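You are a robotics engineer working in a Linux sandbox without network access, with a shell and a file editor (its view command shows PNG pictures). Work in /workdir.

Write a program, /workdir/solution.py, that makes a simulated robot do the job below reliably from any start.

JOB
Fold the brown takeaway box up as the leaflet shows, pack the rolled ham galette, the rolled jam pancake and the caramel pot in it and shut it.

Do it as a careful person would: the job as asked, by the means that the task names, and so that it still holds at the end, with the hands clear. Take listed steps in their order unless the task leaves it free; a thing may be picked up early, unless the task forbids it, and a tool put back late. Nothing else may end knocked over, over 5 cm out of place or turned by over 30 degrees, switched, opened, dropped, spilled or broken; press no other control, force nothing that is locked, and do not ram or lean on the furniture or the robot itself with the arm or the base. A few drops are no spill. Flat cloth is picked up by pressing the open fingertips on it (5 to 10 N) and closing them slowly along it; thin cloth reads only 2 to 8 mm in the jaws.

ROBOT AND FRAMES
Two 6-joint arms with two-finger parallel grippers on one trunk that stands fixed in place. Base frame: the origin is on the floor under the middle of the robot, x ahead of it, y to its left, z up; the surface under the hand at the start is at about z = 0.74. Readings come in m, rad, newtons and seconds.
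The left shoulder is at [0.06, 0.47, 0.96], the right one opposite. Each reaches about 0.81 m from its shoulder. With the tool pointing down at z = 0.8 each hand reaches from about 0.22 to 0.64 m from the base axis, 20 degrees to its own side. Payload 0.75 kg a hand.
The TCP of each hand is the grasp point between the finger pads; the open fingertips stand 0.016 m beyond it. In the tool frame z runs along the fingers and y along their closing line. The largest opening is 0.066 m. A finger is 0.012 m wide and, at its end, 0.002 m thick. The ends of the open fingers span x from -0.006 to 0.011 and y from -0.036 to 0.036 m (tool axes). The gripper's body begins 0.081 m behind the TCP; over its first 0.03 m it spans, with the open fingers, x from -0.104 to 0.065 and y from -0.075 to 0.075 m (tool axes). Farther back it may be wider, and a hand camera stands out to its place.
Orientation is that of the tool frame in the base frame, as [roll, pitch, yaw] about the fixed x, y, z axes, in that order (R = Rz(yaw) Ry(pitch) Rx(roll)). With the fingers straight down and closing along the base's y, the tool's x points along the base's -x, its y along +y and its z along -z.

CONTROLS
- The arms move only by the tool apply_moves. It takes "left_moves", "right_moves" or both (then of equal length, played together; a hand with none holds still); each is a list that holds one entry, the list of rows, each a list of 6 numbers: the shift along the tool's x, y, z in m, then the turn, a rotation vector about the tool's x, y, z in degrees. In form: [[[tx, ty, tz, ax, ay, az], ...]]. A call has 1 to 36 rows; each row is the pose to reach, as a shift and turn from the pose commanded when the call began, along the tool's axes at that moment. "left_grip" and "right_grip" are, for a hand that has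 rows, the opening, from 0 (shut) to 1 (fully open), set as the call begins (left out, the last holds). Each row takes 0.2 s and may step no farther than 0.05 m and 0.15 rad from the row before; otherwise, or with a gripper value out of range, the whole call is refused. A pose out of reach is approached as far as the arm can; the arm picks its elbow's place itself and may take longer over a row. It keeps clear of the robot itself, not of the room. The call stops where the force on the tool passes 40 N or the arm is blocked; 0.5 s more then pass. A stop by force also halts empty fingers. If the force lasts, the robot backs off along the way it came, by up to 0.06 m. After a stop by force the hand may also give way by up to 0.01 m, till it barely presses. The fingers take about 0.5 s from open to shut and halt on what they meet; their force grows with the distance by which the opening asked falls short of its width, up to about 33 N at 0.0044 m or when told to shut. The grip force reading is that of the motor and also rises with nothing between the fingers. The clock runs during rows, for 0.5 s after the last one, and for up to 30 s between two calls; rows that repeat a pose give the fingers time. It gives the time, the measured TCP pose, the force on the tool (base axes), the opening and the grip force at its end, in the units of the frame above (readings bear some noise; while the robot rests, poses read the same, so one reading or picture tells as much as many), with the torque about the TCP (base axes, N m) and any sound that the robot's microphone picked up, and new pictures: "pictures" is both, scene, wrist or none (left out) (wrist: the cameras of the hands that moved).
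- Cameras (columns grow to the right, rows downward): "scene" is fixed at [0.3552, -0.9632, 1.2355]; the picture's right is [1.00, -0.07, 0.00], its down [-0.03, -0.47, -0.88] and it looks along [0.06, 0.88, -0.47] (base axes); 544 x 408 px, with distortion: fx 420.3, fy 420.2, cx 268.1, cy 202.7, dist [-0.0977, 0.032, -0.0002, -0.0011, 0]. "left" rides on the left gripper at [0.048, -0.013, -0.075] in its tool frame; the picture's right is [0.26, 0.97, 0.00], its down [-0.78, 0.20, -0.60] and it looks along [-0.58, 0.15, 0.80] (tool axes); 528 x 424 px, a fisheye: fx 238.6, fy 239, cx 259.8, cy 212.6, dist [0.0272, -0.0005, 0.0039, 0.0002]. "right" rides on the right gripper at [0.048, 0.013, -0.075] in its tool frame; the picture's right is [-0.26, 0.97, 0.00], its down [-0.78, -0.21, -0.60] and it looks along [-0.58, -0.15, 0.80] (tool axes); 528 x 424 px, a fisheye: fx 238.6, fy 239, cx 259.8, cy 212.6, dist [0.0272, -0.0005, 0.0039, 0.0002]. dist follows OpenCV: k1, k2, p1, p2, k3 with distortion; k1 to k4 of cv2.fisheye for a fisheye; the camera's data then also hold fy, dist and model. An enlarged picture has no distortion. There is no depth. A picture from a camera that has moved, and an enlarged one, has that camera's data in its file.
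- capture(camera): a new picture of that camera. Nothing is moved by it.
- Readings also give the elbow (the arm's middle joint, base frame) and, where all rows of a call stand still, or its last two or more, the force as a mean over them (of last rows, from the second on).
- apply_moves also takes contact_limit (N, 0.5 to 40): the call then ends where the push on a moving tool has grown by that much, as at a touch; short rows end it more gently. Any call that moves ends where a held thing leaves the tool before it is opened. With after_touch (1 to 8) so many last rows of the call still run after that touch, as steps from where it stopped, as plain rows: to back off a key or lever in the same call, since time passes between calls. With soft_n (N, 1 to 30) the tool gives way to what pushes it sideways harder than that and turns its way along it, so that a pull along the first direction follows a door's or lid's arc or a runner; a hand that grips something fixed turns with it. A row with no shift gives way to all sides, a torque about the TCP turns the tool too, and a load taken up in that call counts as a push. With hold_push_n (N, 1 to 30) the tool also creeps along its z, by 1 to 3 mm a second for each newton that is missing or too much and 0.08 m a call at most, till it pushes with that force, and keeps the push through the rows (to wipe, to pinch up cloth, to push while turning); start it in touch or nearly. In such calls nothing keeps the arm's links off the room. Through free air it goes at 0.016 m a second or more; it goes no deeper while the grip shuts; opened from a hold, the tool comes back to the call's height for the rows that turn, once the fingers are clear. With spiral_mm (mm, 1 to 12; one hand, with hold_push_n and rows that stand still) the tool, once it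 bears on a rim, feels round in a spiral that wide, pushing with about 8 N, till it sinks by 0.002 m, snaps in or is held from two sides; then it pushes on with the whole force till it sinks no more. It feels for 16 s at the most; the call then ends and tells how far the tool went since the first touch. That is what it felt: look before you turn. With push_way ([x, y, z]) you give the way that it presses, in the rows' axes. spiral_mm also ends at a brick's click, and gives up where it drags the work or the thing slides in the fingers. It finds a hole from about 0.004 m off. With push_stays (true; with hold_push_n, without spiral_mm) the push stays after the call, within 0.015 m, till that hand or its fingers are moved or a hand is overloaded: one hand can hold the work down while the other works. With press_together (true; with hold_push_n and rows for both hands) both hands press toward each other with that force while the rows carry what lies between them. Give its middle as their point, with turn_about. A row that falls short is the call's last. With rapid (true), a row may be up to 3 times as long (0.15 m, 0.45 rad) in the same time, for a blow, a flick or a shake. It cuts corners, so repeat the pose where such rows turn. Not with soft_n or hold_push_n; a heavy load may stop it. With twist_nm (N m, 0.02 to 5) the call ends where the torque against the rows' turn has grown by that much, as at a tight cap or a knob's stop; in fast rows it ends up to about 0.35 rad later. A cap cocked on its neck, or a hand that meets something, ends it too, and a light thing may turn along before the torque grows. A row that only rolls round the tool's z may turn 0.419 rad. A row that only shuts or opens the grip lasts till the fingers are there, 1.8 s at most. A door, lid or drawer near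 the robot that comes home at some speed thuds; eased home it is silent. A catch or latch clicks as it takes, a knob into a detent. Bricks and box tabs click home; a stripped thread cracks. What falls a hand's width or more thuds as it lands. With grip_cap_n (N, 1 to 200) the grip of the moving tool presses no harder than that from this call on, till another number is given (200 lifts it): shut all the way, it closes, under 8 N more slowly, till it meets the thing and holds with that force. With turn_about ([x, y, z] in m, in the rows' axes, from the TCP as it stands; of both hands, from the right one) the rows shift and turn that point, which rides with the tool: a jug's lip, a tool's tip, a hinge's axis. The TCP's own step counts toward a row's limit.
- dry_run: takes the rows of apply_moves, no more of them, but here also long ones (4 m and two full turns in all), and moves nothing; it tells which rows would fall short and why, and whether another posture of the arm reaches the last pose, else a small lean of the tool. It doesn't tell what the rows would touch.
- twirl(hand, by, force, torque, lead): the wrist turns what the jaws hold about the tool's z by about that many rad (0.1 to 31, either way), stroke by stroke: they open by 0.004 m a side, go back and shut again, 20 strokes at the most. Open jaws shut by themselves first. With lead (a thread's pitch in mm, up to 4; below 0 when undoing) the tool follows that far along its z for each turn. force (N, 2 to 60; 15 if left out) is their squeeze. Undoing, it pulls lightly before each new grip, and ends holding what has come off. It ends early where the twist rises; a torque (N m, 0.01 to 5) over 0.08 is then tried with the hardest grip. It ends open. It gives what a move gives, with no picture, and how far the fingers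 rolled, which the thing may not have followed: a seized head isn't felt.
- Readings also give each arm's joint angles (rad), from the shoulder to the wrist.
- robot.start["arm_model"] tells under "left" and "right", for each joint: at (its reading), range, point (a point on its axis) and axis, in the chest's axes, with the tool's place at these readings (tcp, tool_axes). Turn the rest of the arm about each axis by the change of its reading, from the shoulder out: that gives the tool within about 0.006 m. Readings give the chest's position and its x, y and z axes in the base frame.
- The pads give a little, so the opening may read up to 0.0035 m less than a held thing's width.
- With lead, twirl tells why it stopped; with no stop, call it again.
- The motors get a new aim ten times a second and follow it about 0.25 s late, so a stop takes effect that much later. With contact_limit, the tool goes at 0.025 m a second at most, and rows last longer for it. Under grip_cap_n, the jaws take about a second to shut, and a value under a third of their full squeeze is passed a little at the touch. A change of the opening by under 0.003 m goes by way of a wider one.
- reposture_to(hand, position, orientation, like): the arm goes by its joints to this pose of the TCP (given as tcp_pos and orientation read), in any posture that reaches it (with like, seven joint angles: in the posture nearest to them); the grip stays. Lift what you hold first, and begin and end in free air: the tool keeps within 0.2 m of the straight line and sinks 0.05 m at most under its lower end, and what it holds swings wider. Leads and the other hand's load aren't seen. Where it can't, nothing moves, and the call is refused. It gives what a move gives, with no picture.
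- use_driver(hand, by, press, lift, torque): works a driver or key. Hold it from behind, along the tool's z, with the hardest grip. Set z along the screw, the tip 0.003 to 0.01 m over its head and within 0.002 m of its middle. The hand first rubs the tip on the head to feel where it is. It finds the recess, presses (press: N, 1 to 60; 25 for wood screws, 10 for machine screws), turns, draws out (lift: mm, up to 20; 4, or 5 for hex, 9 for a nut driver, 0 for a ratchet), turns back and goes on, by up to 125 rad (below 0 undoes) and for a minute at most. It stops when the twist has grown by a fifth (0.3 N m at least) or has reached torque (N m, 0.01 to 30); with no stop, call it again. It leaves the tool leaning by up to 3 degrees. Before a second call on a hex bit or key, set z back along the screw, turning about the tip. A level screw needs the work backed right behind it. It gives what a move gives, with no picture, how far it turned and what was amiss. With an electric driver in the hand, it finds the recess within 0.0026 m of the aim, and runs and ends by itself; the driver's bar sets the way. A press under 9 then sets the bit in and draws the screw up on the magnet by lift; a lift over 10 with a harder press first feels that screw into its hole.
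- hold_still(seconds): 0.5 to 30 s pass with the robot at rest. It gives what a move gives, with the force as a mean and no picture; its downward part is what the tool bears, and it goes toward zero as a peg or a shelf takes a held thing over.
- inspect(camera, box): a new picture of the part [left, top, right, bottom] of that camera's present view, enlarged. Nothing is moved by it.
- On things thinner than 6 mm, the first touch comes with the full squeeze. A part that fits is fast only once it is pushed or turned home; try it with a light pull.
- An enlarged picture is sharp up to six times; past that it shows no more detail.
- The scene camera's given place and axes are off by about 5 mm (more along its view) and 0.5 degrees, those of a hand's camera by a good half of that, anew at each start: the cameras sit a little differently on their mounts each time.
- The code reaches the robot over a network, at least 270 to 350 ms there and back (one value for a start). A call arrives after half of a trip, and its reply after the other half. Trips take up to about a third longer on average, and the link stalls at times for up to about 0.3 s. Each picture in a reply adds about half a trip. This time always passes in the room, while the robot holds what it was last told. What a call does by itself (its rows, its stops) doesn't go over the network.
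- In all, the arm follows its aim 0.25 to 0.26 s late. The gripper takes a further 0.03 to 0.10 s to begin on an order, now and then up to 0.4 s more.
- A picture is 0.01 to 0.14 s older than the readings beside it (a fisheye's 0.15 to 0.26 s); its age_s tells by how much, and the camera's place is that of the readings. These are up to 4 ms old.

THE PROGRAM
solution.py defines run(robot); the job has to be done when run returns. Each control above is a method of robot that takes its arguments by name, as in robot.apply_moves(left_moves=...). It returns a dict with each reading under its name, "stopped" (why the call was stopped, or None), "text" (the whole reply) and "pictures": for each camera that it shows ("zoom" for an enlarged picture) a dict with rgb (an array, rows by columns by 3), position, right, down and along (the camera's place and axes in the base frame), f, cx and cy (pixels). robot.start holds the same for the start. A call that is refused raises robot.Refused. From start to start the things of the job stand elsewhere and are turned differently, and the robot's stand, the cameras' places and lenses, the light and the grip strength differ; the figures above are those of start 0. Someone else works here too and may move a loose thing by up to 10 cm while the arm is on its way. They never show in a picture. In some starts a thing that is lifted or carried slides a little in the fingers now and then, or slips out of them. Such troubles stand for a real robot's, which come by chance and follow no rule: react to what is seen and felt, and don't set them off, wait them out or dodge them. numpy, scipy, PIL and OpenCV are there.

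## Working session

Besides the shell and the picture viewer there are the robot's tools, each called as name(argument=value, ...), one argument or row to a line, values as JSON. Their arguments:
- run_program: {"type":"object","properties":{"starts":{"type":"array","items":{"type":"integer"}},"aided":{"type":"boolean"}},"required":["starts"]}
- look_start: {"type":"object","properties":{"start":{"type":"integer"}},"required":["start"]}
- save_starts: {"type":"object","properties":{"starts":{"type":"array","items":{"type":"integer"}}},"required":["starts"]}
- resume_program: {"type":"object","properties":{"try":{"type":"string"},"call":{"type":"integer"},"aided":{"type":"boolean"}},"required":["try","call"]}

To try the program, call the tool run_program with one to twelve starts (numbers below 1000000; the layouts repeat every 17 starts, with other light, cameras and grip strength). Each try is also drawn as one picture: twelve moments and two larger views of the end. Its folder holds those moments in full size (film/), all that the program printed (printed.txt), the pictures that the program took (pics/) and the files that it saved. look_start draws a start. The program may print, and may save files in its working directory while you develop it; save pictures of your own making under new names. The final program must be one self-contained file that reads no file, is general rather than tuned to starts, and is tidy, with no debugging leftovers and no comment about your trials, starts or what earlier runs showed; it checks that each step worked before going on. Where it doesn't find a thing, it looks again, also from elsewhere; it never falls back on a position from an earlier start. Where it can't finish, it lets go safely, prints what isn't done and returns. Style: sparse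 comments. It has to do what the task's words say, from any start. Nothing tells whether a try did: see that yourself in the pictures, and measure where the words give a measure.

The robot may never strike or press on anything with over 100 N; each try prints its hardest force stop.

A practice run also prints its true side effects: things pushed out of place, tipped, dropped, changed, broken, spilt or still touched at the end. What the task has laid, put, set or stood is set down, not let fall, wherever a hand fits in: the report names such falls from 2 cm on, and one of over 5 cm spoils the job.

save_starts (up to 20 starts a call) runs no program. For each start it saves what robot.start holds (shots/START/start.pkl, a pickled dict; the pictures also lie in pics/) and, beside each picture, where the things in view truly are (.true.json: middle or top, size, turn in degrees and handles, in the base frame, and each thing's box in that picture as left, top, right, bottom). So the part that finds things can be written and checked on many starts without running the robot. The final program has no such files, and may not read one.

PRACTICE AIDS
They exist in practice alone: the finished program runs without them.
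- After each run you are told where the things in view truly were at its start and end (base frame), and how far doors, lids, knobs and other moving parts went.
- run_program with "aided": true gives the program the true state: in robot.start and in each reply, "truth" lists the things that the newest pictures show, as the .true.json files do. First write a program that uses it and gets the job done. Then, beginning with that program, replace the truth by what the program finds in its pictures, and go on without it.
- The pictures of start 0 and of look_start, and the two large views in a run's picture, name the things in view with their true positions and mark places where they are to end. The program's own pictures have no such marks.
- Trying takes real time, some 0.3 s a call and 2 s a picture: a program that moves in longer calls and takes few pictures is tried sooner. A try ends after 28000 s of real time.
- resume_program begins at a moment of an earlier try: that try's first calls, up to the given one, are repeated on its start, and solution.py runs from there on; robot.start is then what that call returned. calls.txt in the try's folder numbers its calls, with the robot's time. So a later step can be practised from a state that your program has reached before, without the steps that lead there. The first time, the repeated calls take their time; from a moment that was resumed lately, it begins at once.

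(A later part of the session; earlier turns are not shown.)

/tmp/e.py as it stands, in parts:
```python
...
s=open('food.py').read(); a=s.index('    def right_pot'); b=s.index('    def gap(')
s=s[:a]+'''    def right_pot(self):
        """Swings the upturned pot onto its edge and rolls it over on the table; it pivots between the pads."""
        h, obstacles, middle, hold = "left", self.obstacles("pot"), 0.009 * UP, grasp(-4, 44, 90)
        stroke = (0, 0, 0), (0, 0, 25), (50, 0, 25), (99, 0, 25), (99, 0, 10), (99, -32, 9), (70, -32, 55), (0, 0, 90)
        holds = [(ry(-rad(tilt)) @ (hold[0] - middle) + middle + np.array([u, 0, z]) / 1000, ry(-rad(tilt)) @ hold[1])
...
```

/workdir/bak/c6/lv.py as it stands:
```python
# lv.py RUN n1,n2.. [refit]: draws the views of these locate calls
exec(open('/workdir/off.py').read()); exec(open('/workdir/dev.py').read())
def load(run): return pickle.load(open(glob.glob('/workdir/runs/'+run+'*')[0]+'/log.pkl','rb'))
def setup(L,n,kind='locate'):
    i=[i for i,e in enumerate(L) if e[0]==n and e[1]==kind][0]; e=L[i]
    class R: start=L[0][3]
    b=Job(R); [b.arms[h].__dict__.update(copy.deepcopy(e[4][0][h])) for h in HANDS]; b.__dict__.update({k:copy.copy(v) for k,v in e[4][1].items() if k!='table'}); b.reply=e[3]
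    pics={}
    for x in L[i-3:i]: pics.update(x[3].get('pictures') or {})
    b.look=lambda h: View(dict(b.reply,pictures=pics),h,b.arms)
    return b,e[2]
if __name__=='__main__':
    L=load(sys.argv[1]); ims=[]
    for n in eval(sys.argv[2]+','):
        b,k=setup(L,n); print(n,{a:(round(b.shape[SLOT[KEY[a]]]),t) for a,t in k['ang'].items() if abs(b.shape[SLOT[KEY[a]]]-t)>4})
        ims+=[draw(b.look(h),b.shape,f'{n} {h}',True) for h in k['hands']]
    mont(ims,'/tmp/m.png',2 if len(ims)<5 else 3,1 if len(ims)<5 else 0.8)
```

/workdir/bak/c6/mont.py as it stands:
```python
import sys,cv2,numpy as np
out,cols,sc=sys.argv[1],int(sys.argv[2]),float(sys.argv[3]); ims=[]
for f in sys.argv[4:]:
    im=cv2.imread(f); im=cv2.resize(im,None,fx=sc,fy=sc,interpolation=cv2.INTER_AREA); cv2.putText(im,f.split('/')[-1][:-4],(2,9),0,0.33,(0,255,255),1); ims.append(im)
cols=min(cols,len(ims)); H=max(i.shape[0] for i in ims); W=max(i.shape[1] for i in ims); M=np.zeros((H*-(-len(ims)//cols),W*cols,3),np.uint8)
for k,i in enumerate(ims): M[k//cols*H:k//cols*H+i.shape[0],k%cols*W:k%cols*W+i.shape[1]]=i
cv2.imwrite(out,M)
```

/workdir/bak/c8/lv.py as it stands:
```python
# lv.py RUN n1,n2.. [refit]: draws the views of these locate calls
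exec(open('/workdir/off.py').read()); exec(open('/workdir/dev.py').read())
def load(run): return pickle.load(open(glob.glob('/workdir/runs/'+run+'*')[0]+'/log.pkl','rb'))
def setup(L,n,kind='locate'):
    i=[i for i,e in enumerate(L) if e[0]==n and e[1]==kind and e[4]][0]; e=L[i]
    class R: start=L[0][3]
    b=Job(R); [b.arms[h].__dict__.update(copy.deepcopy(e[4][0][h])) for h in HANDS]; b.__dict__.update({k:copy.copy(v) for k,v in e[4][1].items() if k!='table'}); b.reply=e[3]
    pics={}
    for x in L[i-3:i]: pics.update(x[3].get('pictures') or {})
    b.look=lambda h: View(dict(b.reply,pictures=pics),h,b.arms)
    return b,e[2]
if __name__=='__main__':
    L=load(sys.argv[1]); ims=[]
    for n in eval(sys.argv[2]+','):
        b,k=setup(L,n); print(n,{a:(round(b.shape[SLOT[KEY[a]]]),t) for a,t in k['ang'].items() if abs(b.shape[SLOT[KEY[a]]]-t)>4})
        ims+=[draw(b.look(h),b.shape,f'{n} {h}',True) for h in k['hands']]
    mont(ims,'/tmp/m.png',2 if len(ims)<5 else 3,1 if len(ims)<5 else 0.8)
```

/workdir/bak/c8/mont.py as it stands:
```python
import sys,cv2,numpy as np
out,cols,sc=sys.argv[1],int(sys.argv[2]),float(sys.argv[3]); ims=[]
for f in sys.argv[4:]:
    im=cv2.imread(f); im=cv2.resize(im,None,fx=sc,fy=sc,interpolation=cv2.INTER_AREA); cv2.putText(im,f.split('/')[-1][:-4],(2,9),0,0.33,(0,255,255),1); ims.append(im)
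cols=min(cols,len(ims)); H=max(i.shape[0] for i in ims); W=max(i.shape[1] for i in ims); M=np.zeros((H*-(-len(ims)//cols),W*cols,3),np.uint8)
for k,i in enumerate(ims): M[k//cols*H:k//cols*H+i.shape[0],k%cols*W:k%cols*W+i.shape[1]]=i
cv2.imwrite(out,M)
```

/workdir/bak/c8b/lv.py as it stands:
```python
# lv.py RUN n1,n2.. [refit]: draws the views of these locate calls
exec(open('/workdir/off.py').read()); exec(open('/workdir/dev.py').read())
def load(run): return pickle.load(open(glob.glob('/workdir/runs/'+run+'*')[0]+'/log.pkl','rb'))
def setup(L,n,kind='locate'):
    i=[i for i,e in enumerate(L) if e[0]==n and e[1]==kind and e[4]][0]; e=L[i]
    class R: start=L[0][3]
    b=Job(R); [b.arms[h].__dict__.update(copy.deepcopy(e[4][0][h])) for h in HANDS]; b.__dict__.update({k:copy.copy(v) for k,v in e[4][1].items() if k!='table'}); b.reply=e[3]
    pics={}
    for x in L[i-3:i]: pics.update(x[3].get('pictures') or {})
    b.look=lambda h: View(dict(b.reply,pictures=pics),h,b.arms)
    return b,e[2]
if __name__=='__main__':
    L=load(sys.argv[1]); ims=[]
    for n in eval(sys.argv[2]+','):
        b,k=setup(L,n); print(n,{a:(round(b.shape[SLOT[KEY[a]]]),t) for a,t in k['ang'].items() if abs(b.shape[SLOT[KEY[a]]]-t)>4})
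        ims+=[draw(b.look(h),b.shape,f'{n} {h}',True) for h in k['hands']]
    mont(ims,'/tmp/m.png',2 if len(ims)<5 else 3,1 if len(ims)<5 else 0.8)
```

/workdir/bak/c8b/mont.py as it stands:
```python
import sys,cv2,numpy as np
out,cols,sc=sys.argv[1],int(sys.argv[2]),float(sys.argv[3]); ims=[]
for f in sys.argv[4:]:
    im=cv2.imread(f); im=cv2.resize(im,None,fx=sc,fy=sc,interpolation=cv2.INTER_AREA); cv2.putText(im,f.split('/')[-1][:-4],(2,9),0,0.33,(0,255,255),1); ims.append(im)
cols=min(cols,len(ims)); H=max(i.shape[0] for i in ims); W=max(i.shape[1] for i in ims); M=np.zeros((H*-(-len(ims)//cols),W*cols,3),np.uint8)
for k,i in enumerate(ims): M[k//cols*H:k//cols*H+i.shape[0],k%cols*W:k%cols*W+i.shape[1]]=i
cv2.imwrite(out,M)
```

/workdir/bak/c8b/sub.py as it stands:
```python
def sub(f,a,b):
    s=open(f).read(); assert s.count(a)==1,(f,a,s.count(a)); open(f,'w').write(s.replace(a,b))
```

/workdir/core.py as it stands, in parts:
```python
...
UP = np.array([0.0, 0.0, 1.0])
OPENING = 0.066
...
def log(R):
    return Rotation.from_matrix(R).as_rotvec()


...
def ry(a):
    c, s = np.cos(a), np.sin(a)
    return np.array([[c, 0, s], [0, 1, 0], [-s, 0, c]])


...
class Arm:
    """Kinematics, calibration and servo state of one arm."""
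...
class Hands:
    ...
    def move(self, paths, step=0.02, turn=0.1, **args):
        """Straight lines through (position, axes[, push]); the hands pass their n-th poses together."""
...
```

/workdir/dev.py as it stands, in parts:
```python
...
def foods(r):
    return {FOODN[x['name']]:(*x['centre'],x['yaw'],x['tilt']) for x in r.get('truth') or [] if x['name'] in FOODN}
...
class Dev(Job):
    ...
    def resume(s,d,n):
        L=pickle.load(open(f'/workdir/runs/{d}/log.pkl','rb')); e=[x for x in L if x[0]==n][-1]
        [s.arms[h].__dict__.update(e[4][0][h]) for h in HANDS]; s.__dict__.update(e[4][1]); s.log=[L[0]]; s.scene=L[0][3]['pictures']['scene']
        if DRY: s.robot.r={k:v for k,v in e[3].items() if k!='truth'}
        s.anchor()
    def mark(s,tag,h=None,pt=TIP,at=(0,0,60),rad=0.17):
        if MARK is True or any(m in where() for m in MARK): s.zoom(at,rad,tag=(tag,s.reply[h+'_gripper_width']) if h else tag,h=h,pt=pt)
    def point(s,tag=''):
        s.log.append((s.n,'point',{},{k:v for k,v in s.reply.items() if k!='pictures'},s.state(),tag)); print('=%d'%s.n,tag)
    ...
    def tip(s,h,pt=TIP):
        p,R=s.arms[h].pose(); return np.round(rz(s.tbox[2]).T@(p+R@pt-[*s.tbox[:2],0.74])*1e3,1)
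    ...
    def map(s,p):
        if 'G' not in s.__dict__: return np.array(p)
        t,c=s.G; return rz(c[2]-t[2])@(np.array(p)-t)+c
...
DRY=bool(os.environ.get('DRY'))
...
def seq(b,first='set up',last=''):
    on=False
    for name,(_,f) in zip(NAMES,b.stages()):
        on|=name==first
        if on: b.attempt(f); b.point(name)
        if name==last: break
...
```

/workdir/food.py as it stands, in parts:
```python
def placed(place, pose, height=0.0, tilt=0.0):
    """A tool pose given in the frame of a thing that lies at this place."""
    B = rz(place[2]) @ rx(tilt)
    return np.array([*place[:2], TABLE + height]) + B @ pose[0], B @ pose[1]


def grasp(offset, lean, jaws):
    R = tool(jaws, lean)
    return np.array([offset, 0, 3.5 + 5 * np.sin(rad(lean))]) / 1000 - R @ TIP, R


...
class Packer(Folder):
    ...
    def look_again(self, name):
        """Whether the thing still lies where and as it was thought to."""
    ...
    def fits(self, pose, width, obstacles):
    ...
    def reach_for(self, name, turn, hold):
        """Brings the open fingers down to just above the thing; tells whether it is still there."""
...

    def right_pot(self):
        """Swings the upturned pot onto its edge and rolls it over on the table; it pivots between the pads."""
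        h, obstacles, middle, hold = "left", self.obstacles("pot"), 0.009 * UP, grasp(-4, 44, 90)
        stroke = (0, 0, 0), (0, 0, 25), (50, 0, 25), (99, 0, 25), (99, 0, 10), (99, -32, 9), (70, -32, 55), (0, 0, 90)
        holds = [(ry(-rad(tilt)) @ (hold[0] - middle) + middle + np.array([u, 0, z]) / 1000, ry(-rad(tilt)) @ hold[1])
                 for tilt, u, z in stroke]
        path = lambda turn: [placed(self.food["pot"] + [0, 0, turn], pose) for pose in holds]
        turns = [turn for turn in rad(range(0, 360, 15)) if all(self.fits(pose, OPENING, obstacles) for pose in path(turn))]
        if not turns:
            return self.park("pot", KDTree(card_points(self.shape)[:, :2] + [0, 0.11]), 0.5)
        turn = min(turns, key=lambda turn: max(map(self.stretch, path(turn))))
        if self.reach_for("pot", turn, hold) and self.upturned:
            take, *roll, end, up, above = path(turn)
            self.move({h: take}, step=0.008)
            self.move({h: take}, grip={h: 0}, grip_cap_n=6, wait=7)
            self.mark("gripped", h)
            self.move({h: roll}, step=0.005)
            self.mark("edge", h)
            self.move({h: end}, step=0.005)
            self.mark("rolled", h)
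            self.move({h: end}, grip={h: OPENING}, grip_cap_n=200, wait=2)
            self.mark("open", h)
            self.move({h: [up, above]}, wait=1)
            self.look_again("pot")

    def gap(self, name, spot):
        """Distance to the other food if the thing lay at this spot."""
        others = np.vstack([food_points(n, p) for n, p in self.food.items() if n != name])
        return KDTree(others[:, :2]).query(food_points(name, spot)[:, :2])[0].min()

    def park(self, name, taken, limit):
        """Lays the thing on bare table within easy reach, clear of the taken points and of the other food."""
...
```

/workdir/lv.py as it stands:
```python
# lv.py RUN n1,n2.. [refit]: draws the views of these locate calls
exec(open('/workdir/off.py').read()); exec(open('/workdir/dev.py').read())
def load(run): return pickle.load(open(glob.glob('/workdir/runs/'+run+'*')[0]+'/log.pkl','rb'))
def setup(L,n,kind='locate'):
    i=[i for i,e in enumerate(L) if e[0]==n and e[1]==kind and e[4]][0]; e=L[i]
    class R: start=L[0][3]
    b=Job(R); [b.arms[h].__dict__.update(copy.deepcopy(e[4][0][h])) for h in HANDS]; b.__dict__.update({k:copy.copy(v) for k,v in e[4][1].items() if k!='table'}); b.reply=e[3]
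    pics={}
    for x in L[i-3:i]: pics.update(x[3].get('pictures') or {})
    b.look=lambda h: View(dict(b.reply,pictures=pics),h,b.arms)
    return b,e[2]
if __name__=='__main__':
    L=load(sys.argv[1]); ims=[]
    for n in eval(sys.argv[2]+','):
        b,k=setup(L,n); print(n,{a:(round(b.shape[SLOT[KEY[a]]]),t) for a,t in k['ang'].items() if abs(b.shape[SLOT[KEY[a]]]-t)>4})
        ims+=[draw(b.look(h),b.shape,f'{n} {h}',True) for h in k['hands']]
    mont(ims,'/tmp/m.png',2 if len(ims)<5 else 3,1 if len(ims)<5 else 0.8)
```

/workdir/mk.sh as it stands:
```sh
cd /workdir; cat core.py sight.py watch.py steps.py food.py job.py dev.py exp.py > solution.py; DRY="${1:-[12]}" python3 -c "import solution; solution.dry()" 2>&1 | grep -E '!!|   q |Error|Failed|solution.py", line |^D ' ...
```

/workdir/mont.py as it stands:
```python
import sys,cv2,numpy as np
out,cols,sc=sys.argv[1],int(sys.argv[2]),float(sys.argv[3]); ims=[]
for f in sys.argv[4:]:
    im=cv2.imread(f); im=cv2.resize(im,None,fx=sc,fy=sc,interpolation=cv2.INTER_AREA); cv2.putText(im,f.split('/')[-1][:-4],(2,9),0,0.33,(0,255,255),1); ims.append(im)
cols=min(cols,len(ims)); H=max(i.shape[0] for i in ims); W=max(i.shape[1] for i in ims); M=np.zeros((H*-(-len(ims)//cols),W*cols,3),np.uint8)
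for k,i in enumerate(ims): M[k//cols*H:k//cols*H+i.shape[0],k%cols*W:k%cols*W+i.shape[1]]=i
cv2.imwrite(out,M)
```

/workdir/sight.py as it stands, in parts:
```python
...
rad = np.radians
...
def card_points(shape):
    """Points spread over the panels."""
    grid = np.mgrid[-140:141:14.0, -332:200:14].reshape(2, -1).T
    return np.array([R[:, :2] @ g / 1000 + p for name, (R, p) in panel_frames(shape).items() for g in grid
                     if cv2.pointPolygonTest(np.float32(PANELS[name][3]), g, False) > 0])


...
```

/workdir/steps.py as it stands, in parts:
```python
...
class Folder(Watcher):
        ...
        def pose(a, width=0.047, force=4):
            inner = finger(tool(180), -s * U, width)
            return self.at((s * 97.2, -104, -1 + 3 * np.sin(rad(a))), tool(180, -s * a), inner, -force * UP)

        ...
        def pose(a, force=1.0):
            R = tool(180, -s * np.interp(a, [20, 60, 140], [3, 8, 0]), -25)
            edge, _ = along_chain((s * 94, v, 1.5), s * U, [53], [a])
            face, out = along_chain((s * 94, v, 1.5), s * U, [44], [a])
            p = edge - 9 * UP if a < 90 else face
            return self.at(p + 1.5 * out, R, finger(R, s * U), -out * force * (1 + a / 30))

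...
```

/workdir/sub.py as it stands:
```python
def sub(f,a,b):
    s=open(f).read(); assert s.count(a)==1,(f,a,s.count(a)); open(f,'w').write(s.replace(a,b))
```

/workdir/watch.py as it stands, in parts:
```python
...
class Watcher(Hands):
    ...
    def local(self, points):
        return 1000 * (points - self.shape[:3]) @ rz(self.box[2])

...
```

```bash
cd /workdir && cat runs/088_start57/out.txt | cut -c1-170; python3 mont.py /tmp/m.png 4 0.5 runs/088_start57/z*.png
```

```text
FF415-426 [  4 -10  11] [ 0 -3  1] [1 1 0] .
D carry pot [484. 124.   0.] -> [367. -35. 183.] lean 24 off -2 cpu 9
F430 pot true [483 123 749  11   0] uv [123. 152.] err 0 0 0 True
S432 pot lift 0 seen [0 0 0] true [1 1] z 9 tilt 0
S436 pot lift 14 seen None true [-1 -1] z 10 tilt 0
S440 pot lift 70 seen None true [ 1 -1] z 1 tilt 2
F445 pot true [370 -35 752  12   0] uv [ 2. -0.] err 0 0 0 True
F449 galette true [418 -40 755  91   0] uv [50. -7.] err 3 -1 -1 False
F450 pancake true [319 -33 755 -88   0] uv [-49.   5.] err 0 0 0 True
F451 pot true [370 -35 752  12   0] uv [ 2. -0.] err 0 0 0 True
=451 fill
L460 I91 @366 -27 1 e -0 0 -0.1  
L481 B90 L92 K87 @373 -31 0 e -0 1 0.2  
=485 close
D lid 89.68880886540909 94.2449769538976 2[ WARN:0@0.010] global loadsave.cpp:275 findDecoder imread_('runs/088_start57/z*.png'): can't open/read file: check file path/integrity
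Traceback (most recent call last):
  File "/workdir/mont.py", line 4, in <module>
    im=cv2.imread(f); im=cv2.resize(im,None,fx=sc,fy=sc,interpolation=cv2.INTER_AREA); cv2.putText(im,f.split('/')[-1][:-4],(2,9),0,0.33,(0,255,255),1); ims.append(im)
                         ~~~~~~~~~~^^^^^^^^^^^^^^^^^^^^^^^^^^^^^^^^^^^^^^^^^^^^^^^^^^
cv2.error: OpenCV(4.12.0) /io/opencv/modules/imgproc/src/resize.cpp:4208: error: (-215:Assertion failed) !ssize.empty() in function 'resize'
```

View /tmp/m.png

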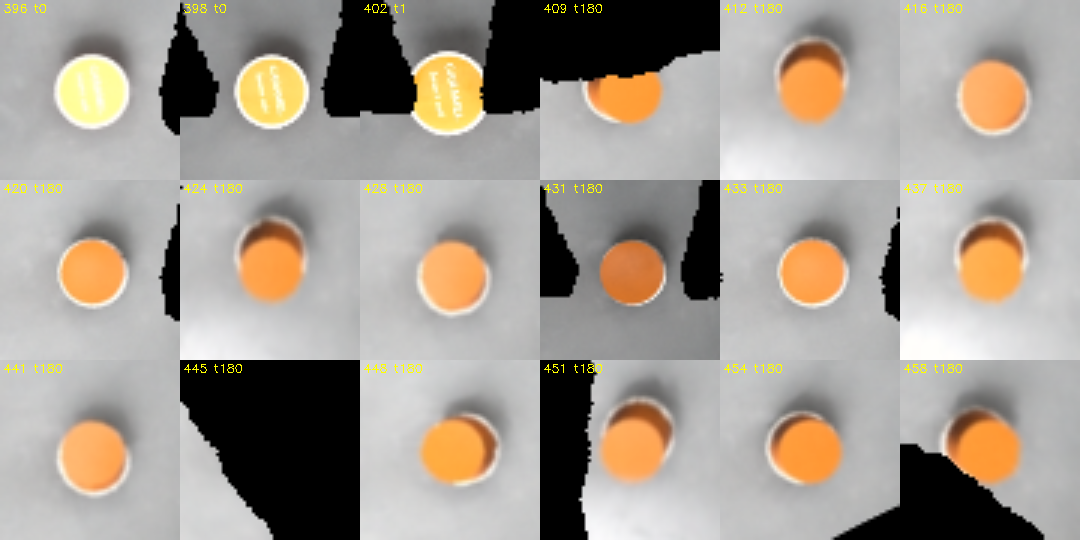

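```bash
cd /workdir && grep -H 'pot lift [1-9]' runs/0[78]*/out.txt | sed 's/runs.//; s/.out.txt//; s/seen None//' | awk '{print}' | cut -c1-90 | paste - - | column -t | head -50; echo; grep -H -E '(gal|pan) lift [5-9][0-9]' runs/0[78]*/out.txt | awk '{print $(NF-2)}' | sort -n | uniq -c | tr '\n' ';'
```

```text
      2 14;bash: column: command not found
```

```bash
cd /workdir && grep -H -E 'lift [1-9]' runs/0[78]*/out.txt | sed 's/runs.//; s/.out.txt//' | cut -c1-100; cat > t11.py <<'E'
exec(open('lv.py').read().split("if __name__")[0])
for run in sorted(glob.glob('runs/07[456]_*/log.pkl')+glob.glob('runs/08[78]_*/log.pkl')):
    r=run.split('/')[1]; L=load(r); out=[]
    for x in L[1:]:
        f=foods(x[3]).get('pot')
        if f and f[2]>0.756 and x[4]:
            a=x[4][0]['left']
            class R: start=L[0][3]
            arm=Arm(R.start,'left'); arm.__dict__.update(a); p,Rr=arm.pose()
            out.append('z%.0f rel %.0f lean %.0f t%d'%((f[2]-0.749)*1e3,(f[2]-0.009-arm.tip()[2])*1e3,np.degrees(np.arccos(-Rr[2,2])),f[4]))
    print(r,' | '.join(dict.fromkeys(out)))
E
python3 t11.py
```

```text
077_start57:S331 gal lift 14 seen [0 0 0] true [ 7 -1] z 12 tilt 0
077_start57:S335 gal lift 70 seen [-8  1  0] true [5 1] z 14 tilt 10
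077_start57:S356 pan lift 14 seen [5 0 0] true [1 2] z 13 tilt 0
077_start57:S360 pan lift 70 seen [ 6 -1  0] true [ 0 -4] z 14 tilt 10
077_start57:S375 pot lift 14 seen None true [ 0 -2] z 12 tilt 0
077_start57:S379 pot lift 70 seen None true [-1  0] z 12 tilt 1
079_start57:S423 pot lift 14 seen None true [ 3 -3] z 8 tilt 1
079_start57:S427 pot lift 70 seen None true [ 1 -1] z 11 tilt 0
083_start40123:S25 gal lift 14 seen [-5  1  0] true [4 1] z 10 tilt 0
083_start40123:S27 gal lift 16 seen [-13   0   0] true [0 0] z 14 tilt 1
083_start40123:S48 pan lift 14 seen [3 0 0] true [ 0 -1] z 12 tilt 1
083_start40123:S50 pan lift 40 seen [3 5 0] true [1 4] z 11 tilt 0
083_start40123:S64 pot lift 14 seen None true [2 1] z 15 tilt 0
083_start40123:S66 pot lift 16 seen None true [4 1] z 13 tilt 0
083_start94:S25 gal lift 14 seen None true [ 7 -3] z 10 tilt 0
083_start94:S40 gal lift 14 seen None true [ 8 -2] z 10 tilt 1
083_start94:S55 gal lift 14 seen None true [9 0] z 9 tilt 0
083_start94:S57 gal lift 19 seen [ 5 -2  0] true [11  0] z 9 tilt 1
083_start94:S71 pan lift 14 seen [-2 -1  0] true [3 0] z 13 tilt 0
083_start94:S73 pan lift 19 seen [-2 -1  0] true [2 2] z 12 tilt 0
087_start57:S402 pot lift 14 seen None true [ 4 -3] z 7 tilt 1
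088_start57:S436 pot lift 14 seen None true [-1 -1] z 10 tilt 0
088_start57:S440 pot lift 70 seen None true [ 1 -1] z 1 tilt 2
074_start19 z17 rel -2 lean 0 t0 | z73 rel -2 lean 16 t0
074_start24 z72 rel -4 lean 16 t0 | z8 rel -2 lean 0 t3 | z19 rel -63 lean 7 t12 | z26 rel -70 lean 8 t17
074_start27 z15 rel -3 lean 0 t0 | z71 rel -5 lean 24 t2
074_start30 z17 rel -3 lean 0 t0 | z73 rel -1 lean 16 t1
074_start31 z17 rel -2 lean 0 t0 | z72 rel -3 lean 16 t0
074_start32 z73 rel -3 lean 24 t1
074_start33 z40 rel -4 lean 0 t0 | z76 rel 1 lean 8 t1 | z8 rel 1 lean 8 t0
074_start35 z18 rel -1 lean 0 t0 | z71 rel -6 lean 24 t0
074_start39 z72 rel -3 lean 16 t0 | z73 rel -2 lean 16 t0
074_start45 z42 rel -1 lean 8 t0 | z74 rel 1 lean 16 t1
075_start51 z18 rel -2 lean 0 t0 | z74 rel -2 lean 16 t1
075_start54 z42 rel 0 lean 0 t0 | z71 rel -7 lean 16 t0 | z72 rel -6 lean 16 t0
075_start55 z17 rel -2 lean 0 t0 | z73 rel -2 lean 16 t1 | z72 rel -3 lean 16 t1
075_start57 
075_start59 z40 rel -3 lean 0 t0 | z71 rel -5 lean 24 t1
075_start60 z73 rel -5 lean 24 t1
075_start63 z18 rel -1 lean 0 t0 | z71 rel -4 lean 16 t0
075_start65 z41 rel -3 lean 0 t0 | z74 rel -3 lean 24 t0 | z73 rel -4 lean 24 t0
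076_start54 z38 rel -5 lean 0 t1
076_start57 z18 rel -0 lean 0 t0 | z19 rel -1 lean 0 t1 | z16 rel -2 lean 0 t0 | z18 rel -2 lean 0 t0 | z19 rel -1 lean 0 t0 | z17 rel -3 lean 0 t0 | z17 rel -2 lean 0 t0 | z17 rel -1 lean 1 t0 | z17 rel -1 lean 0 t0 | z19 rel -0 lean 0 t0
076_start68 z17 rel -3 lean 0 t0 | z72 rel -4 lean 24 t1
076_start70 z16 rel -3 lean 0 t0 | z74 rel -2 lean 16 t0
076_start71 z15 rel -4 lean 0 t1
076_start72 z17 rel -2 lean 0 t0 | z73 rel -2 lean 15 t4
076_start74 z72 rel -3 lean 16 t0
076_start75 z71 rel -4 lean 16 t0 | z70 rel -5 lean 16 t0
076_start78 z74 rel -3 lean 16 t0
076_start79 z18 rel -2 lean 8 t0 | z74 rel -1 lean 16 t1
087_start57 z12 rel -7 lean 32 t1
088_start57 z15 rel -4 lean 24 t0 | z63 rel -13 lean 24 t2
```

```bash
cd /workdir && cat >> dev.py <<'E'
def capsize(b):
    m=b.mark; b.mark=lambda tag,h=None,*a,**k: m(tag,h,at=b.local(b.arms['left'].tip()),rad=0.07)
    b.upturned=False
    def reach(*a):
        r=Dev.reach_for(b,*a); b.upturned=True; return r
    b.reach_for=reach; b.right_pot(); del b.reach_for; print('D upturned',b.upturned)
E
cat > exp.py <<'E'
MARK=('right_pot',)
def go(b):
    b.resume('088_start57',426); capsize(b)
    if DRY: return
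    for i in range(2):
        if b.upturned: b.right_pot(); b.point('D upturned %s'%b.upturned)
E
sh mk.sh "[6]"
```

```text
  File "/workdir/solution.py", line 205, in anchor
  File "/workdir/solution.py", line 1804, in call
  File "/workdir/solution.py", line 191, in call
  File "/workdir/solution.py", line 1923, in f
KeyError: 'time'
  File "/workdir/solution.py", line 1941, in dry
  File "/workdir/solution.py", line 1957, in go
  File "/workdir/solution.py", line 1836, in resume
  File "/workdir/solution.py", line 208, in anchor
TypeError: catching classes that do not inherit from BaseException is not allowed
D start 6
REFUSED 426 reposture_to KeyError('time')
```

resume_program(
  try="088_start57",
  call=426,
  aided=true,
)

```text
start 57: the program ran to its end; ended at 993 s after 18 calls; force stops 0; side effects: none; picture: runs/089_start57/film.png
truly, at the start (base frame, m): brown takeaway box middle [0.387, -0.067, 0.741], turned -161.0 degrees; rolled ham galette middle [0.697, 0.179, 0.752], turned -130.0 degrees; brown takeaway box inside top [0.387, -0.069, 0.743], turned -161.0 degrees; rolled jam pancake middle [0.376, 0.236, 0.752], turned -68.0 degrees; caramel pot middle [0.525, 0.143, 0.749], turned 11.0 degrees; brown takeaway box right side middle [0.273, -0.107, 0.741], turned to 0.0 degrees (shut 90.0, open 0.0); brown takeaway box front wall middle [0.35, 0.038, 0.741], turned to -0.0 degrees (shut 90.0, open 0.0); brown takeaway box back wall middle [0.423, -0.172, 0.741], turned to -0.0 degrees (shut 90.0, open 0.0); brown takeaway box right front ear middle [0.237, -0.003, 0.741], turned to -0.0 degrees (shut 90.0, open 0.0); brown takeaway box right back ear middle [0.309, -0.211, 0.741], turned to 0.0 degrees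 (shut 90.0, open 0.0); brown takeaway box wall top middle [0.34, 0.066, 0.741], turned to -0.0 degrees (shut 90.0, open 0.0); brown takeaway box left side middle [0.501, -0.027, 0.741], turned to 0.0 degrees (shut 90.0, open 0.0); brown takeaway box inner wall middle [0.331, 0.094, 0.741], turned to -0.0 degrees (shut 90.0, open 0.0); brown takeaway box left front ear middle [0.464, 0.077, 0.741], turned to -0.0 degrees (shut 90.0, open 0.0); brown takeaway box left back ear middle [0.537, -0.131, 0.741], turned to 0.0 degrees (shut 90.0, open 0.0); brown takeaway box lid middle [0.458, -0.271, 0.741], turned to 0.0 degrees (shut 90.0, open 0.0)
truly, at the end (base frame, m): brown takeaway box middle [0.376, -0.039, 0.741], turned -178.0 degrees; rolled ham galette middle [0.426, -0.044, 0.755], turned 91.0 degrees; brown takeaway box inside top [0.376, -0.041, 0.743], turned -178.0 degrees; rolled jam pancake middle [0.327, -0.036, 0.755], turned -88.0 degrees; caramel pot middle [0.488, 0.207, 0.749], turned 10.0 degrees; brown takeaway box lid flap middle [0.387, -0.303, 0.876], turned to 52.7 degrees (shut 90.0, open 0.0); brown takeaway box right lid wing middle [0.295, -0.231, 0.828], turned to 93.0 degrees (shut 90.0, open 0.0); brown takeaway box lid middle [0.384, -0.236, 0.809], turned to 7.5 degrees (shut 90.0, open 0.0); brown takeaway box left lid wing middle [0.472, -0.224, 0.828], turned to 92.9 degrees (shut 90.0, open 0.0); brown takeaway box wall top middle [0.372, 0.042, 0.795], turned to 89.2 degrees (shut 90.0, open 0.0); brown takeaway box front wall middle [0.372, 0.045, 0.768], turned to 89.5 degrees (shut 90.0, open 0.0); brown takeaway box inner wall middle [0.372, 0.038, 0.769], turned to 90.0 degrees (shut 90.0, open 0.0); brown takeaway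 box back wall middle [0.38, -0.147, 0.753], turned to 26.5 degrees (shut 90.0, open 0.0); brown takeaway box right back ear middle [0.314, -0.123, 0.768], turned to 89.4 degrees (shut 90.0, open 0.0); brown takeaway box left side middle [0.47, -0.035, 0.768], turned to 89.3 degrees (shut 90.0, open 0.0); brown takeaway box left back ear middle [0.444, -0.118, 0.768], turned to 89.3 degrees (shut 90.0, open 0.0)
truly, parts that move: brown takeaway box right side turns from 90 (shut) to 0 (open) degrees: 0 at the start, 0 to 89.2 on the way, 89.2 at the end; brown takeaway box front wall turns from 90 (shut) to 0 (open) degrees: -0 at the start, -0 to 89.5 on the way, 89.5 at the end; brown takeaway box back wall turns from 90 (shut) to 0 (open) degrees: -0 at the start, -0 to 26.5 on the way, 26.5 at the end; brown takeaway box right front ear turns from 90 (shut) to 0 (open) degrees: -0 at the start, -0 to -0 on the way, -0 at the end; brown takeaway box right back ear turns from 90 (shut) to 0 (open) degrees: 0 at the start, 0 to 89.4 on the way, 89.4 at the end; brown takeaway box wall top turns from 90 (shut) to 0 (open) degrees: -0 at the start, -0 to 89.2 on the way, 89.2 at the end; brown takeaway box left side turns from 90 (shut) to 0 (open) degrees: 0 at the start, 0 to 89.3 on the way, 89.3 at the end; brown takeaway box inner wall turns from 90 (shut) to 0 (open) degrees: -0 at the start, -0 to 90 on the way, 90 at the end
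```

```bash
cd /workdir && cat runs/089_start57/out.txt | cut -c1-170; tail -3 runs/089_start57/calls.txt
python3 - <<'E'
import sys; sys.path.insert(0,'/workdir')
from sub import sub
sub('dev.py',"        if DRY: s.robot.r={k:v for k,v in e[3].items() if k!='truth'}","        if DRY: s.robot.r={k:v for k,v in [x for x in L if x[0]<=n and 'time' in x[3]][-1][3].items() if k!='truth'}")
E
cat > exp.py <<'E'
MARK=('right_pot',)
def go(b):
    b.resume('089_start57',443); capsize(b)
    if DRY: return
    for i in range(2):
        if b.upturned: b.right_pot(); b.point('D upturned %s'%b.upturned)
E
sh mk.sh "[6]"
```

```text
D carry pot [484. 124.   0.] -> [475. 210.   0.] lean 0 off 0 cpu 0
F431 pot true [483 123 749  11   0] uv [123. 152.] err 0 0 0 True
S433 pot lift 0 seen [0 0 0] true [1 1] z 9 tilt 0
S437 pot lift 14 seen None true [3 2] z 12 tilt 0
S439 pot lift 16 seen None true [3 2] z 12 tilt 1
F444 pot true [478 211 749  10   0] uv [122. 241.] err 0 0 0 False
D upturned False
442 991.6 s apply_moves
443 992.8 s apply_moves
444 993.1 s capture
D start 6
  !! 449 capsize/right_pot {'ltable': 11}
  !! 450 capsize/right_pot {'ltable': 11}
  !! 451 capsize/right_pot {'ltable': 11}
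  !! 452 capsize/right_pot {'ltable': 10}
  !! 453 capsize/right_pot {'ltable': 10}
D upturned True
D time 1022
```

```bash
cd /workdir && sed -i "s/'089_start57',443/'089_start57',444/" exp.py && sh mk.sh "[6]" | tail -1
```

```text
D time 1022
```

resume_program(
  try="089_start57",
  call=444,
  aided=true,
)

```text
start 57: the program ran to its end; ended at 1146 s after 72 calls; force stops 0; side effects: none; picture: runs/090_start57/film.png
truly, at the start (base frame, m): brown takeaway box middle [0.387, -0.067, 0.741], turned -161.0 degrees; rolled ham galette middle [0.697, 0.179, 0.752], turned -130.0 degrees; brown takeaway box inside top [0.387, -0.069, 0.743], turned -161.0 degrees; rolled jam pancake middle [0.376, 0.236, 0.752], turned -68.0 degrees; caramel pot middle [0.525, 0.143, 0.749], turned 11.0 degrees; brown takeaway box right side middle [0.273, -0.107, 0.741], turned to 0.0 degrees (shut 90.0, open 0.0); brown takeaway box front wall middle [0.35, 0.038, 0.741], turned to -0.0 degrees (shut 90.0, open 0.0); brown takeaway box back wall middle [0.423, -0.172, 0.741], turned to -0.0 degrees (shut 90.0, open 0.0); brown takeaway box right front ear middle [0.237, -0.003, 0.741], turned to -0.0 degrees (shut 90.0, open 0.0); brown takeaway box right back ear middle [0.309, -0.211, 0.741], turned to 0.0 degrees (shut 90.0, open 0.0); brown takeaway box wall top middle [0.34, 0.066, 0.741], turned to -0.0 degrees (shut 90.0, open 0.0); brown takeaway box left side middle [0.501, -0.027, 0.741], turned to 0.0 degrees (shut 90.0, open 0.0); brown takeaway box inner wall middle [0.331, 0.094, 0.741], turned to -0.0 degrees (shut 90.0, open 0.0); brown takeaway box left front ear middle [0.464, 0.077, 0.741], turned to -0.0 degrees (shut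 90.0, open 0.0); brown takeaway box left back ear middle [0.537, -0.131, 0.741], turned to 0.0 degrees (shut 90.0, open 0.0); brown takeaway box lid middle [0.458, -0.271, 0.741], turned to 0.0 degrees (shut 90.0, open 0.0)
truly, at the end (base frame, m): brown takeaway box middle [0.376, -0.039, 0.741], turned -178.0 degrees; rolled ham galette middle [0.426, -0.044, 0.755], turned 91.0 degrees; brown takeaway box inside top [0.376, -0.041, 0.743], turned -178.0 degrees; rolled jam pancake middle [0.327, -0.036, 0.755], turned -88.0 degrees; caramel pot middle [0.417, 0.142, 0.749], turned -55.0 degrees; brown takeaway box lid flap middle [0.387, -0.303, 0.876], turned to 52.7 degrees (shut 90.0, open 0.0); brown takeaway box wall top middle [0.372, 0.042, 0.795], turned to 89.2 degrees (shut 90.0, open 0.0); brown takeaway box right lid wing middle [0.295, -0.231, 0.828], turned to 93.0 degrees (shut 90.0, open 0.0); brown takeaway box front wall middle [0.372, 0.045, 0.768], turned to 89.5 degrees (shut 90.0, open 0.0); brown takeaway box lid middle [0.384, -0.236, 0.809], turned to 7.5 degrees (shut 90.0, open 0.0); brown takeaway box inner wall middle [0.372, 0.038, 0.769], turned to 90.0 degrees (shut 90.0, open 0.0); brown takeaway box left lid wing middle [0.472, -0.224, 0.828], turned to 92.9 degrees (shut 90.0, open 0.0); brown takeaway box left side middle [0.47, -0.035, 0.768], turned to 89.3 degrees (shut 90.0, open 0.0); brown takeaway box back wall middle [0.38, -0.147, 0.753], turned to 26.5 degrees (shut 90.0, open 0.0); brown takeaway box right back ear middle [0.314, -0.123, 0.768], turned to 89.4 degrees (shut 90.0, open 0.0); brown takeaway box left back ear middle [0.444, -0.118, 0.768], turned to 89.3 degrees (shut 90.0, open 0.0)
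truly, parts that move: brown takeaway box right side turns from 90 (shut) to 0 (open) degrees: 0 at the start, 0 to 89.2 on the way, 89.2 at the end; brown takeaway box front wall turns from 90 (shut) to 0 (open) degrees: -0 at the start, -0 to 89.5 on the way, 89.5 at the end; brown takeaway box back wall turns from 90 (shut) to 0 (open) degrees: -0 at the start, -0 to 26.5 on the way, 26.5 at the end; brown takeaway box right front ear turns from 90 (shut) to 0 (open) degrees: -0 at the start, -0 to -0 on the way, -0 at the end; brown takeaway box right back ear turns from 90 (shut) to 0 (open) degrees: 0 at the start, 0 to 89.4 on the way, 89.4 at the end; brown takeaway box wall top turns from 90 (shut) to 0 (open) degrees: -0 at the start, -0 to 89.2 on the way, 89.2 at the end; brown takeaway box left side turns from 90 (shut) to 0 (open) degrees: 0 at the start, 0 to 89.3 on the way, 89.3 at the end; brown takeaway box inner wall turns from 90 (shut) to 0 (open) degrees: -0 at the start, -0 to 90 on the way, 90 at the end
```

```bash
cd /workdir && cat runs/090_start57/out.txt | cut -c1-170; rm -f /tmp/m.png; python3 mont.py /tmp/m.png 4 0.5 runs/090_start57/z*.png
```

```text
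F449 pot true [478 211 749  10   0] uv [122. 241.] err 0 0 0 True
S451 pot lift 0 seen [2 0 0] true [ 1 -1] z 9 tilt 0
  !! 452 capsize/right_pot {'ltable': 11}
  !! 453 capsize/right_pot {'ltable': 11}
#454 ('gripped', 0.0491)  box [367.6 -35.4   2.9] [120.3 239.5   7. ] [-13.9, 2.8, 3.8]
  !! 455 capsize/right_pot {'ltable': 11}
#456 ('edge', 0.0491)  box [367.6 -35.4   2.9] [125.2 241.4  21.1] [-7.6, 9.5, 11.6]
  !! 457 capsize/right_pot {'ltable': 10}
#458 ('rolled', 0.0493)  box [367.6 -35.4   2.9] [ 99.9 223.2  14.7] [-5.2, 10.2, 6.1]
  !! 459 capsize/right_pot {'ltable': 10}
#460 ('open', 0.0659)  box [367.6 -35.4   2.9] [ 98.8 222.5  13.5] [-4.8, 7.1, 4.9]
F462 pot true [455 189 749 -37 180] uv [ 99. 220.] err 2 0 0 False
D upturned True
F465 pot true [455 189 749 -37 180] uv [ 99. 220.] err 1 0 0 True
S467 pot lift 0 seen None true [-1  0] z 9 tilt 180
F469 pot true [455 189 749 -37 180] uv [ 99. 220.] err 1 0 0 True
S471 pot lift 0 seen None true [-1  0] z 9 tilt 180
  !! 472 right_pot {'ltable': 11}
  !! 473 right_pot {'ltable': 11}
#474 ('gripped', 0.0488)  box [367.6 -35.4   2.9] [ 98.  216.7   6.4] [-13.6, 4.1, 3.9]
  !! 475 right_pot {'ltable': 11}
#476 ('edge', 0.0488)  box [367.6 -35.4   2.9] [102.9 220.5  19.3] [-6.7, 9.1, 9.5]
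  !! 477 right_pot {'ltable': 10}
#478 ('rolled', 0.0488)  box [367.6 -35.4   2.9] [ 83.9 204.1  18.7] [-4.0, 9.7, 8.4]
  !! 479 right_pot {'ltable': 10}
#480 ('open', 0.0658)  box [367.6 -35.4   2.9] [ 78.3 201.2  15.2] [-4.2, 5.4, 4.7]
FF482-489 [  4 -10  11] [ 1 -7  1] [2 6 0] .
F491 pot true [440 172 762 -46  74] uv [ 83. 204.] err 1 5 0 False
=491 D upturned True
FF494-501 [  4 -10  11] [ 1 -7  1] [2 6 0] .
F503 pot true [440 172 762 -46  74] uv [ 83. 204.] err 1 5 0 True
S505 pot lift 0 seen [ -8 -10   0] true [-2 -6] z 22 tilt 74
  !! 506 right_pot {'ltable': 11}
  !! 507 right_pot {'ltable': 11}
#508 ('gripped', 0.047)  box [367.6 -35.4   2.9] [ 84.5 206.5   6.1] [-6.1, 2.9, 3.6]
  !! 509 right_pot {'ltable': 11}
#510 ('edge', 0.0466)  box [367.6 -35.4   2.9] [ 85.9 210.4  14.7] [-5.8, 8.6, 6.5]
  !! 511 right_pot {'ltable': 10}
#512 ('rolled', 0.0466)  box [367.6 -35.4   2.9] [ 63.2 190.1  14.1] [-5.0, 10.6, 5.9]
  !! 513 right_pot {'ltable': 10}
#514 ('open', 0.0659)  box [367.6 -35.4   2.9] [ 62.  189.4  13.4] [-5.7, 10.6, 5.2]
F516 pot true [407 146 749 -55   0] uv [ 49. 179.] err 0 0 0 False
=516 D upturned False
```

View /tmp/m.png

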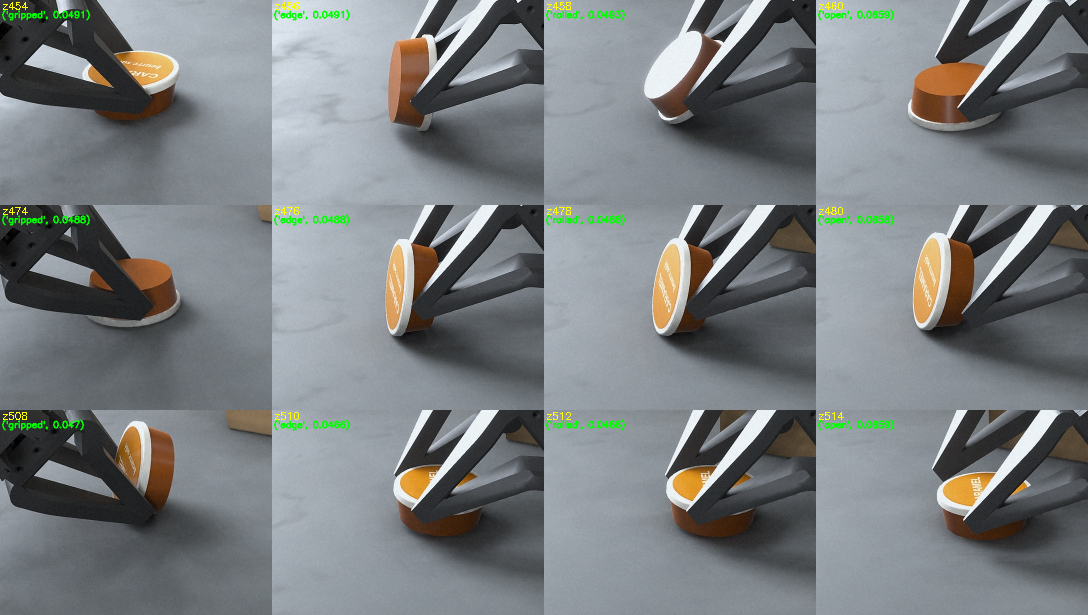

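```bash
cd /workdir && cat > /tmp/e.py <<'E'
s=open('food.py').read(); a=s.index('    def right_pot'); b=s.index('    def gap(')
s=s[:a]+'''    def right_pot(self):
        """Stands the upturned pot on its side and tips it over from there."""
        h, obstacles, middle, hold = "left", self.obstacles("pot"), 0.009 * UP, grasp(-4, 44, 90)
        stroke = [(0, 0, 0), (0, 0, 25), (50, 0, 25), (99, 0, 25), (99, 0, 12),
                  (60, 0, 55), (20, 28, 55), (20, 28, 32), (20, -20, 32), (0, -20, 90)]
        holds = [(ry(-rad(tilt)) @ (hold[0] - middle) + middle + np.array([u, 0, z]) / 1000, ry(-rad(tilt)) @ hold[1])
                 for tilt, u, z in stroke]
        path = lambda turn: [placed(self.food["pot"] + [0, 0, turn], pose) for pose in holds]
        turns = [turn for turn in rad(range(0, 360, 15)) if all(self.fits(pose, OPENING, obstacles) for pose in path(turn))]
        if not turns:
            return self.park("pot", KDTree(card_points(self.shape)[:, :2] + [0, 0.11]), 0.5)
        turn = min(turns, key=lambda turn: max(map(self.stretch, path(turn))))
        if self.reach_for("pot", turn, hold) and self.upturned:
            poses = path(turn)
            self.move({h: poses[0]}, step=0.008)
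            self.move({h: poses[0]}, grip={h: 0}, grip_cap_n=12, wait=4)
            self.move({h: poses[1:5]}, step=0.006)
            self.move({h: poses[4]}, grip={h: OPENING}, grip_cap_n=200, wait=2)
            self.move({h: poses[5:7]})
            self.mark("side", h)
            self.move({h: poses[6]}, grip={h: 0}, wait=2)
            self.move({h: poses[7:9]}, step=0.005)
            self.mark("pushed", h)
            self.move({h: poses[9]}, grip={h: OPENING}, wait=2)
            self.look_again("pot")

'''+s[b:]
open('food.py','w').write(s)
E
python3 /tmp/e.py; cat > exp.py <<'E'
MARK=('right_pot',)
def go(b):
    b.resume('090_start57',462)
    m=b.mark; b.mark=lambda tag,h=None,*a,**k: m(tag,h,at=b.local(b.arms['left'].tip()),rad=0.07)
    if DRY: return b.right_pot()
    seq(b,'fill','fill')
E
sh mk.sh "[6]"
```

```text
D start 6
  !! 468 right_pot {'ltable': 11}
  !! 469 right_pot {'ltable': 11}
D time 1056
```

resume_program(
  try="090_start57",
  call=462,
  aided=true,
)

```text
start 57: the program ran to its end; ended at 1162 s after 63 calls; force stops 0; side effects: none; picture: runs/091_start57/film.png
truly, at the start (base frame, m): brown takeaway box middle [0.387, -0.067, 0.741], turned -161.0 degrees; rolled ham galette middle [0.697, 0.179, 0.752], turned -130.0 degrees; brown takeaway box inside top [0.387, -0.069, 0.743], turned -161.0 degrees; rolled jam pancake middle [0.376, 0.236, 0.752], turned -68.0 degrees; caramel pot middle [0.525, 0.143, 0.749], turned 11.0 degrees; brown takeaway box right side middle [0.273, -0.107, 0.741], turned to 0.0 degrees (shut 90.0, open 0.0); brown takeaway box front wall middle [0.35, 0.038, 0.741], turned to -0.0 degrees (shut 90.0, open 0.0); brown takeaway box back wall middle [0.423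, -0.172, 0.741], turned to -0.0 degrees (shut 90.0, open 0.0); brown takeaway box right front ear middle [0.237, -0.003, 0.741], turned to -0.0 degrees (shut 90.0, open 0.0); brown takeaway box right back ear middle [0.309, -0.211, 0.741], turned to 0.0 degrees (shut 90.0, open 0.0); brown takeaway box wall top middle [0.34, 0.066, 0.741], turned to -0.0 degrees (shut 90.0, open 0.0); brown takeaway box left side middle [0.501, -0.027, 0.741], turned to 0.0 degrees (shut 90.0, open 0.0); brown takeaway box inner wall middle [0.331, 0.094, 0.741], turned to -0.0 degrees (shut 90.0, open 0.0); brown takeaway box left front ear middle [0.464, 0.077, 0.741], turned to -0.0 degrees (shut 90.0, open 0.0); brown takeaway box left back ear middle [0.537, -0.131, 0.741], turned to 0.0 degrees (shut 90.0, open 0.0); brown takeaway box lid middle [0.458, -0.271, 0.741], turned to 0.0 degrees (shut 90.0, open 0.0)
truly, at the end (base frame, m): brown takeaway box middle [0.376, -0.039, 0.741], turned -178.0 degrees; rolled ham galette middle [0.426, -0.044, 0.755], turned 91.0 degrees; brown takeaway box inside top [0.376, -0.041, 0.743], turned -178.0 degrees; rolled jam pancake middle [0.327, -0.036, 0.755], turned -88.0 degrees; caramel pot middle [0.377, -0.038, 0.752], turned -50.0 degrees; brown takeaway box lid flap middle [0.387, -0.303, 0.876], turned to 52.7 degrees (shut 90.0, open 0.0); brown takeaway box wall top middle [0.372, 0.042, 0.795], turned to 89.2 degrees (shut 90.0, open 0.0); brown takeaway box right side middle [0.281, -0.043, 0.768], turned to 89.2 degrees (shut 90.0, open 0.0); brown takeaway box inner wall middle [0.372, 0.038, 0.769], turned to 90.0 degrees (shut 90.0, open 0.0); brown takeaway box right back ear middle [0.314, -0.123, 0.768], turned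 to 89.4 degrees (shut 90.0, open 0.0); brown takeaway box front wall middle [0.372, 0.045, 0.768], turned to 89.5 degrees (shut 90.0, open 0.0); brown takeaway box right front ear middle [0.307, 0.039, 0.768], turned to 89.6 degrees (shut 90.0, open 0.0); brown takeaway box lid middle [0.384, -0.236, 0.809], turned to 7.5 degrees (shut 90.0, open 0.0); brown takeaway box right lid wing middle [0.295, -0.231, 0.828], turned to 93.0 degrees (shut 90.0, open 0.0); brown takeaway box left back ear middle [0.444, -0.118, 0.768], turned to 89.3 degrees (shut 90.0, open 0.0); brown takeaway box left side middle [0.47, -0.035, 0.768], turned to 89.3 degrees (shut 90.0, open 0.0)
truly, parts that move: brown takeaway box right side turns from 90 (shut) to 0 (open) degrees: 0 at the start, 0 to 89.2 on the way, 89.2 at the end; brown takeaway box front wall turns from 90 (shut) to 0 (open) degrees: -0 at the start, -0 to 89.5 on the way, 89.5 at the end; brown takeaway box back wall turns from 90 (shut) to 0 (open) degrees: -0 at the start, -0 to 26.5 on the way, 26.5 at the end; brown takeaway box right front ear turns from 90 (shut) to 0 (open) degrees: -0 at the start, -0 to 89.6 on the way, 89.6 at the end; brown takeaway box right back ear turns from 90 (shut) to 0 (open) degrees: 0 at the start, 0 to 89.4 on the way, 89.4 at the end; brown takeaway box wall top turns from 90 (shut) to 0 (open) degrees: -0 at the start, -0 to 89.2 on the way, 89.2 at the end; brown takeaway box left side turns from 90 (shut) to 0 (open) degrees: 0 at the start, 0 to 89.3 on the way, 89.3 at the end; brown takeaway box inner wall turns from 90 (shut) to 0 (open) degrees: -0 at the start, -0 to 90 on the way, 90 at the end
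```

```bash
cd /workdir && grep -v '!!' runs/091_start57/out.txt | cut -c1-170; rm -f /tmp/m.png; python3 mont.py /tmp/m.png 4 0.5 runs/091_start57/z*.png
```

```text
FF469-480 [ 3 -8 11] [ 0 -2  1] [-3  5  0] .
F483 pot true [455 189 749 -37 180] uv [ 99. 220.] err 1 0 0 True
S485 pot lift 0 seen None true [-1  0] z 9 tilt 180
F487 pot true [455 189 749 -37 180] uv [ 99. 220.] err 1 0 0 True
S489 pot lift 0 seen None true [-1  0] z 9 tilt 180
#495 ('side', 0.0656)  box [367.6 -35.4   2.9] [118.4 239.1  60.1] [-13.1, 5.2, 1.5]
#498 ('pushed', 0.0)  box [367.6 -35.4   2.9] [ 81.6 203.8  37. ] [14.6, -7.0, -5.5]
F500 pot true [440 175 749 -54   0] uv [ 83. 207.] err 0 0 0 False
D carry pot [440. 176.   0.] -> [367. -35. 183.] lean 24 off -2 cpu 9
F504 pot true [440 175 749 -54   0] uv [ 83. 207.] err 0 0 0 True
S506 pot lift 0 seen [0 0 0] true [0 0] z 9 tilt 0
S510 pot lift 14 seen None true [ 0 -3] z 9 tilt 0
S514 pot lift 70 seen None true [0 0] z 8 tilt 0
F519 pot true [369 -34 752 -50   0] uv [1. 1.] err 0 -1 0 True
F523 galette true [418 -40 755  91   0] uv [50. -7.] err 3 -1 -1 False
F524 pancake true [319 -33 755 -88   0] uv [-49.   5.] err 0 0 0 True
F525 pot true [369 -34 752 -50   0] uv [1. 1.] err 0 0 0 True
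=525 fill
```

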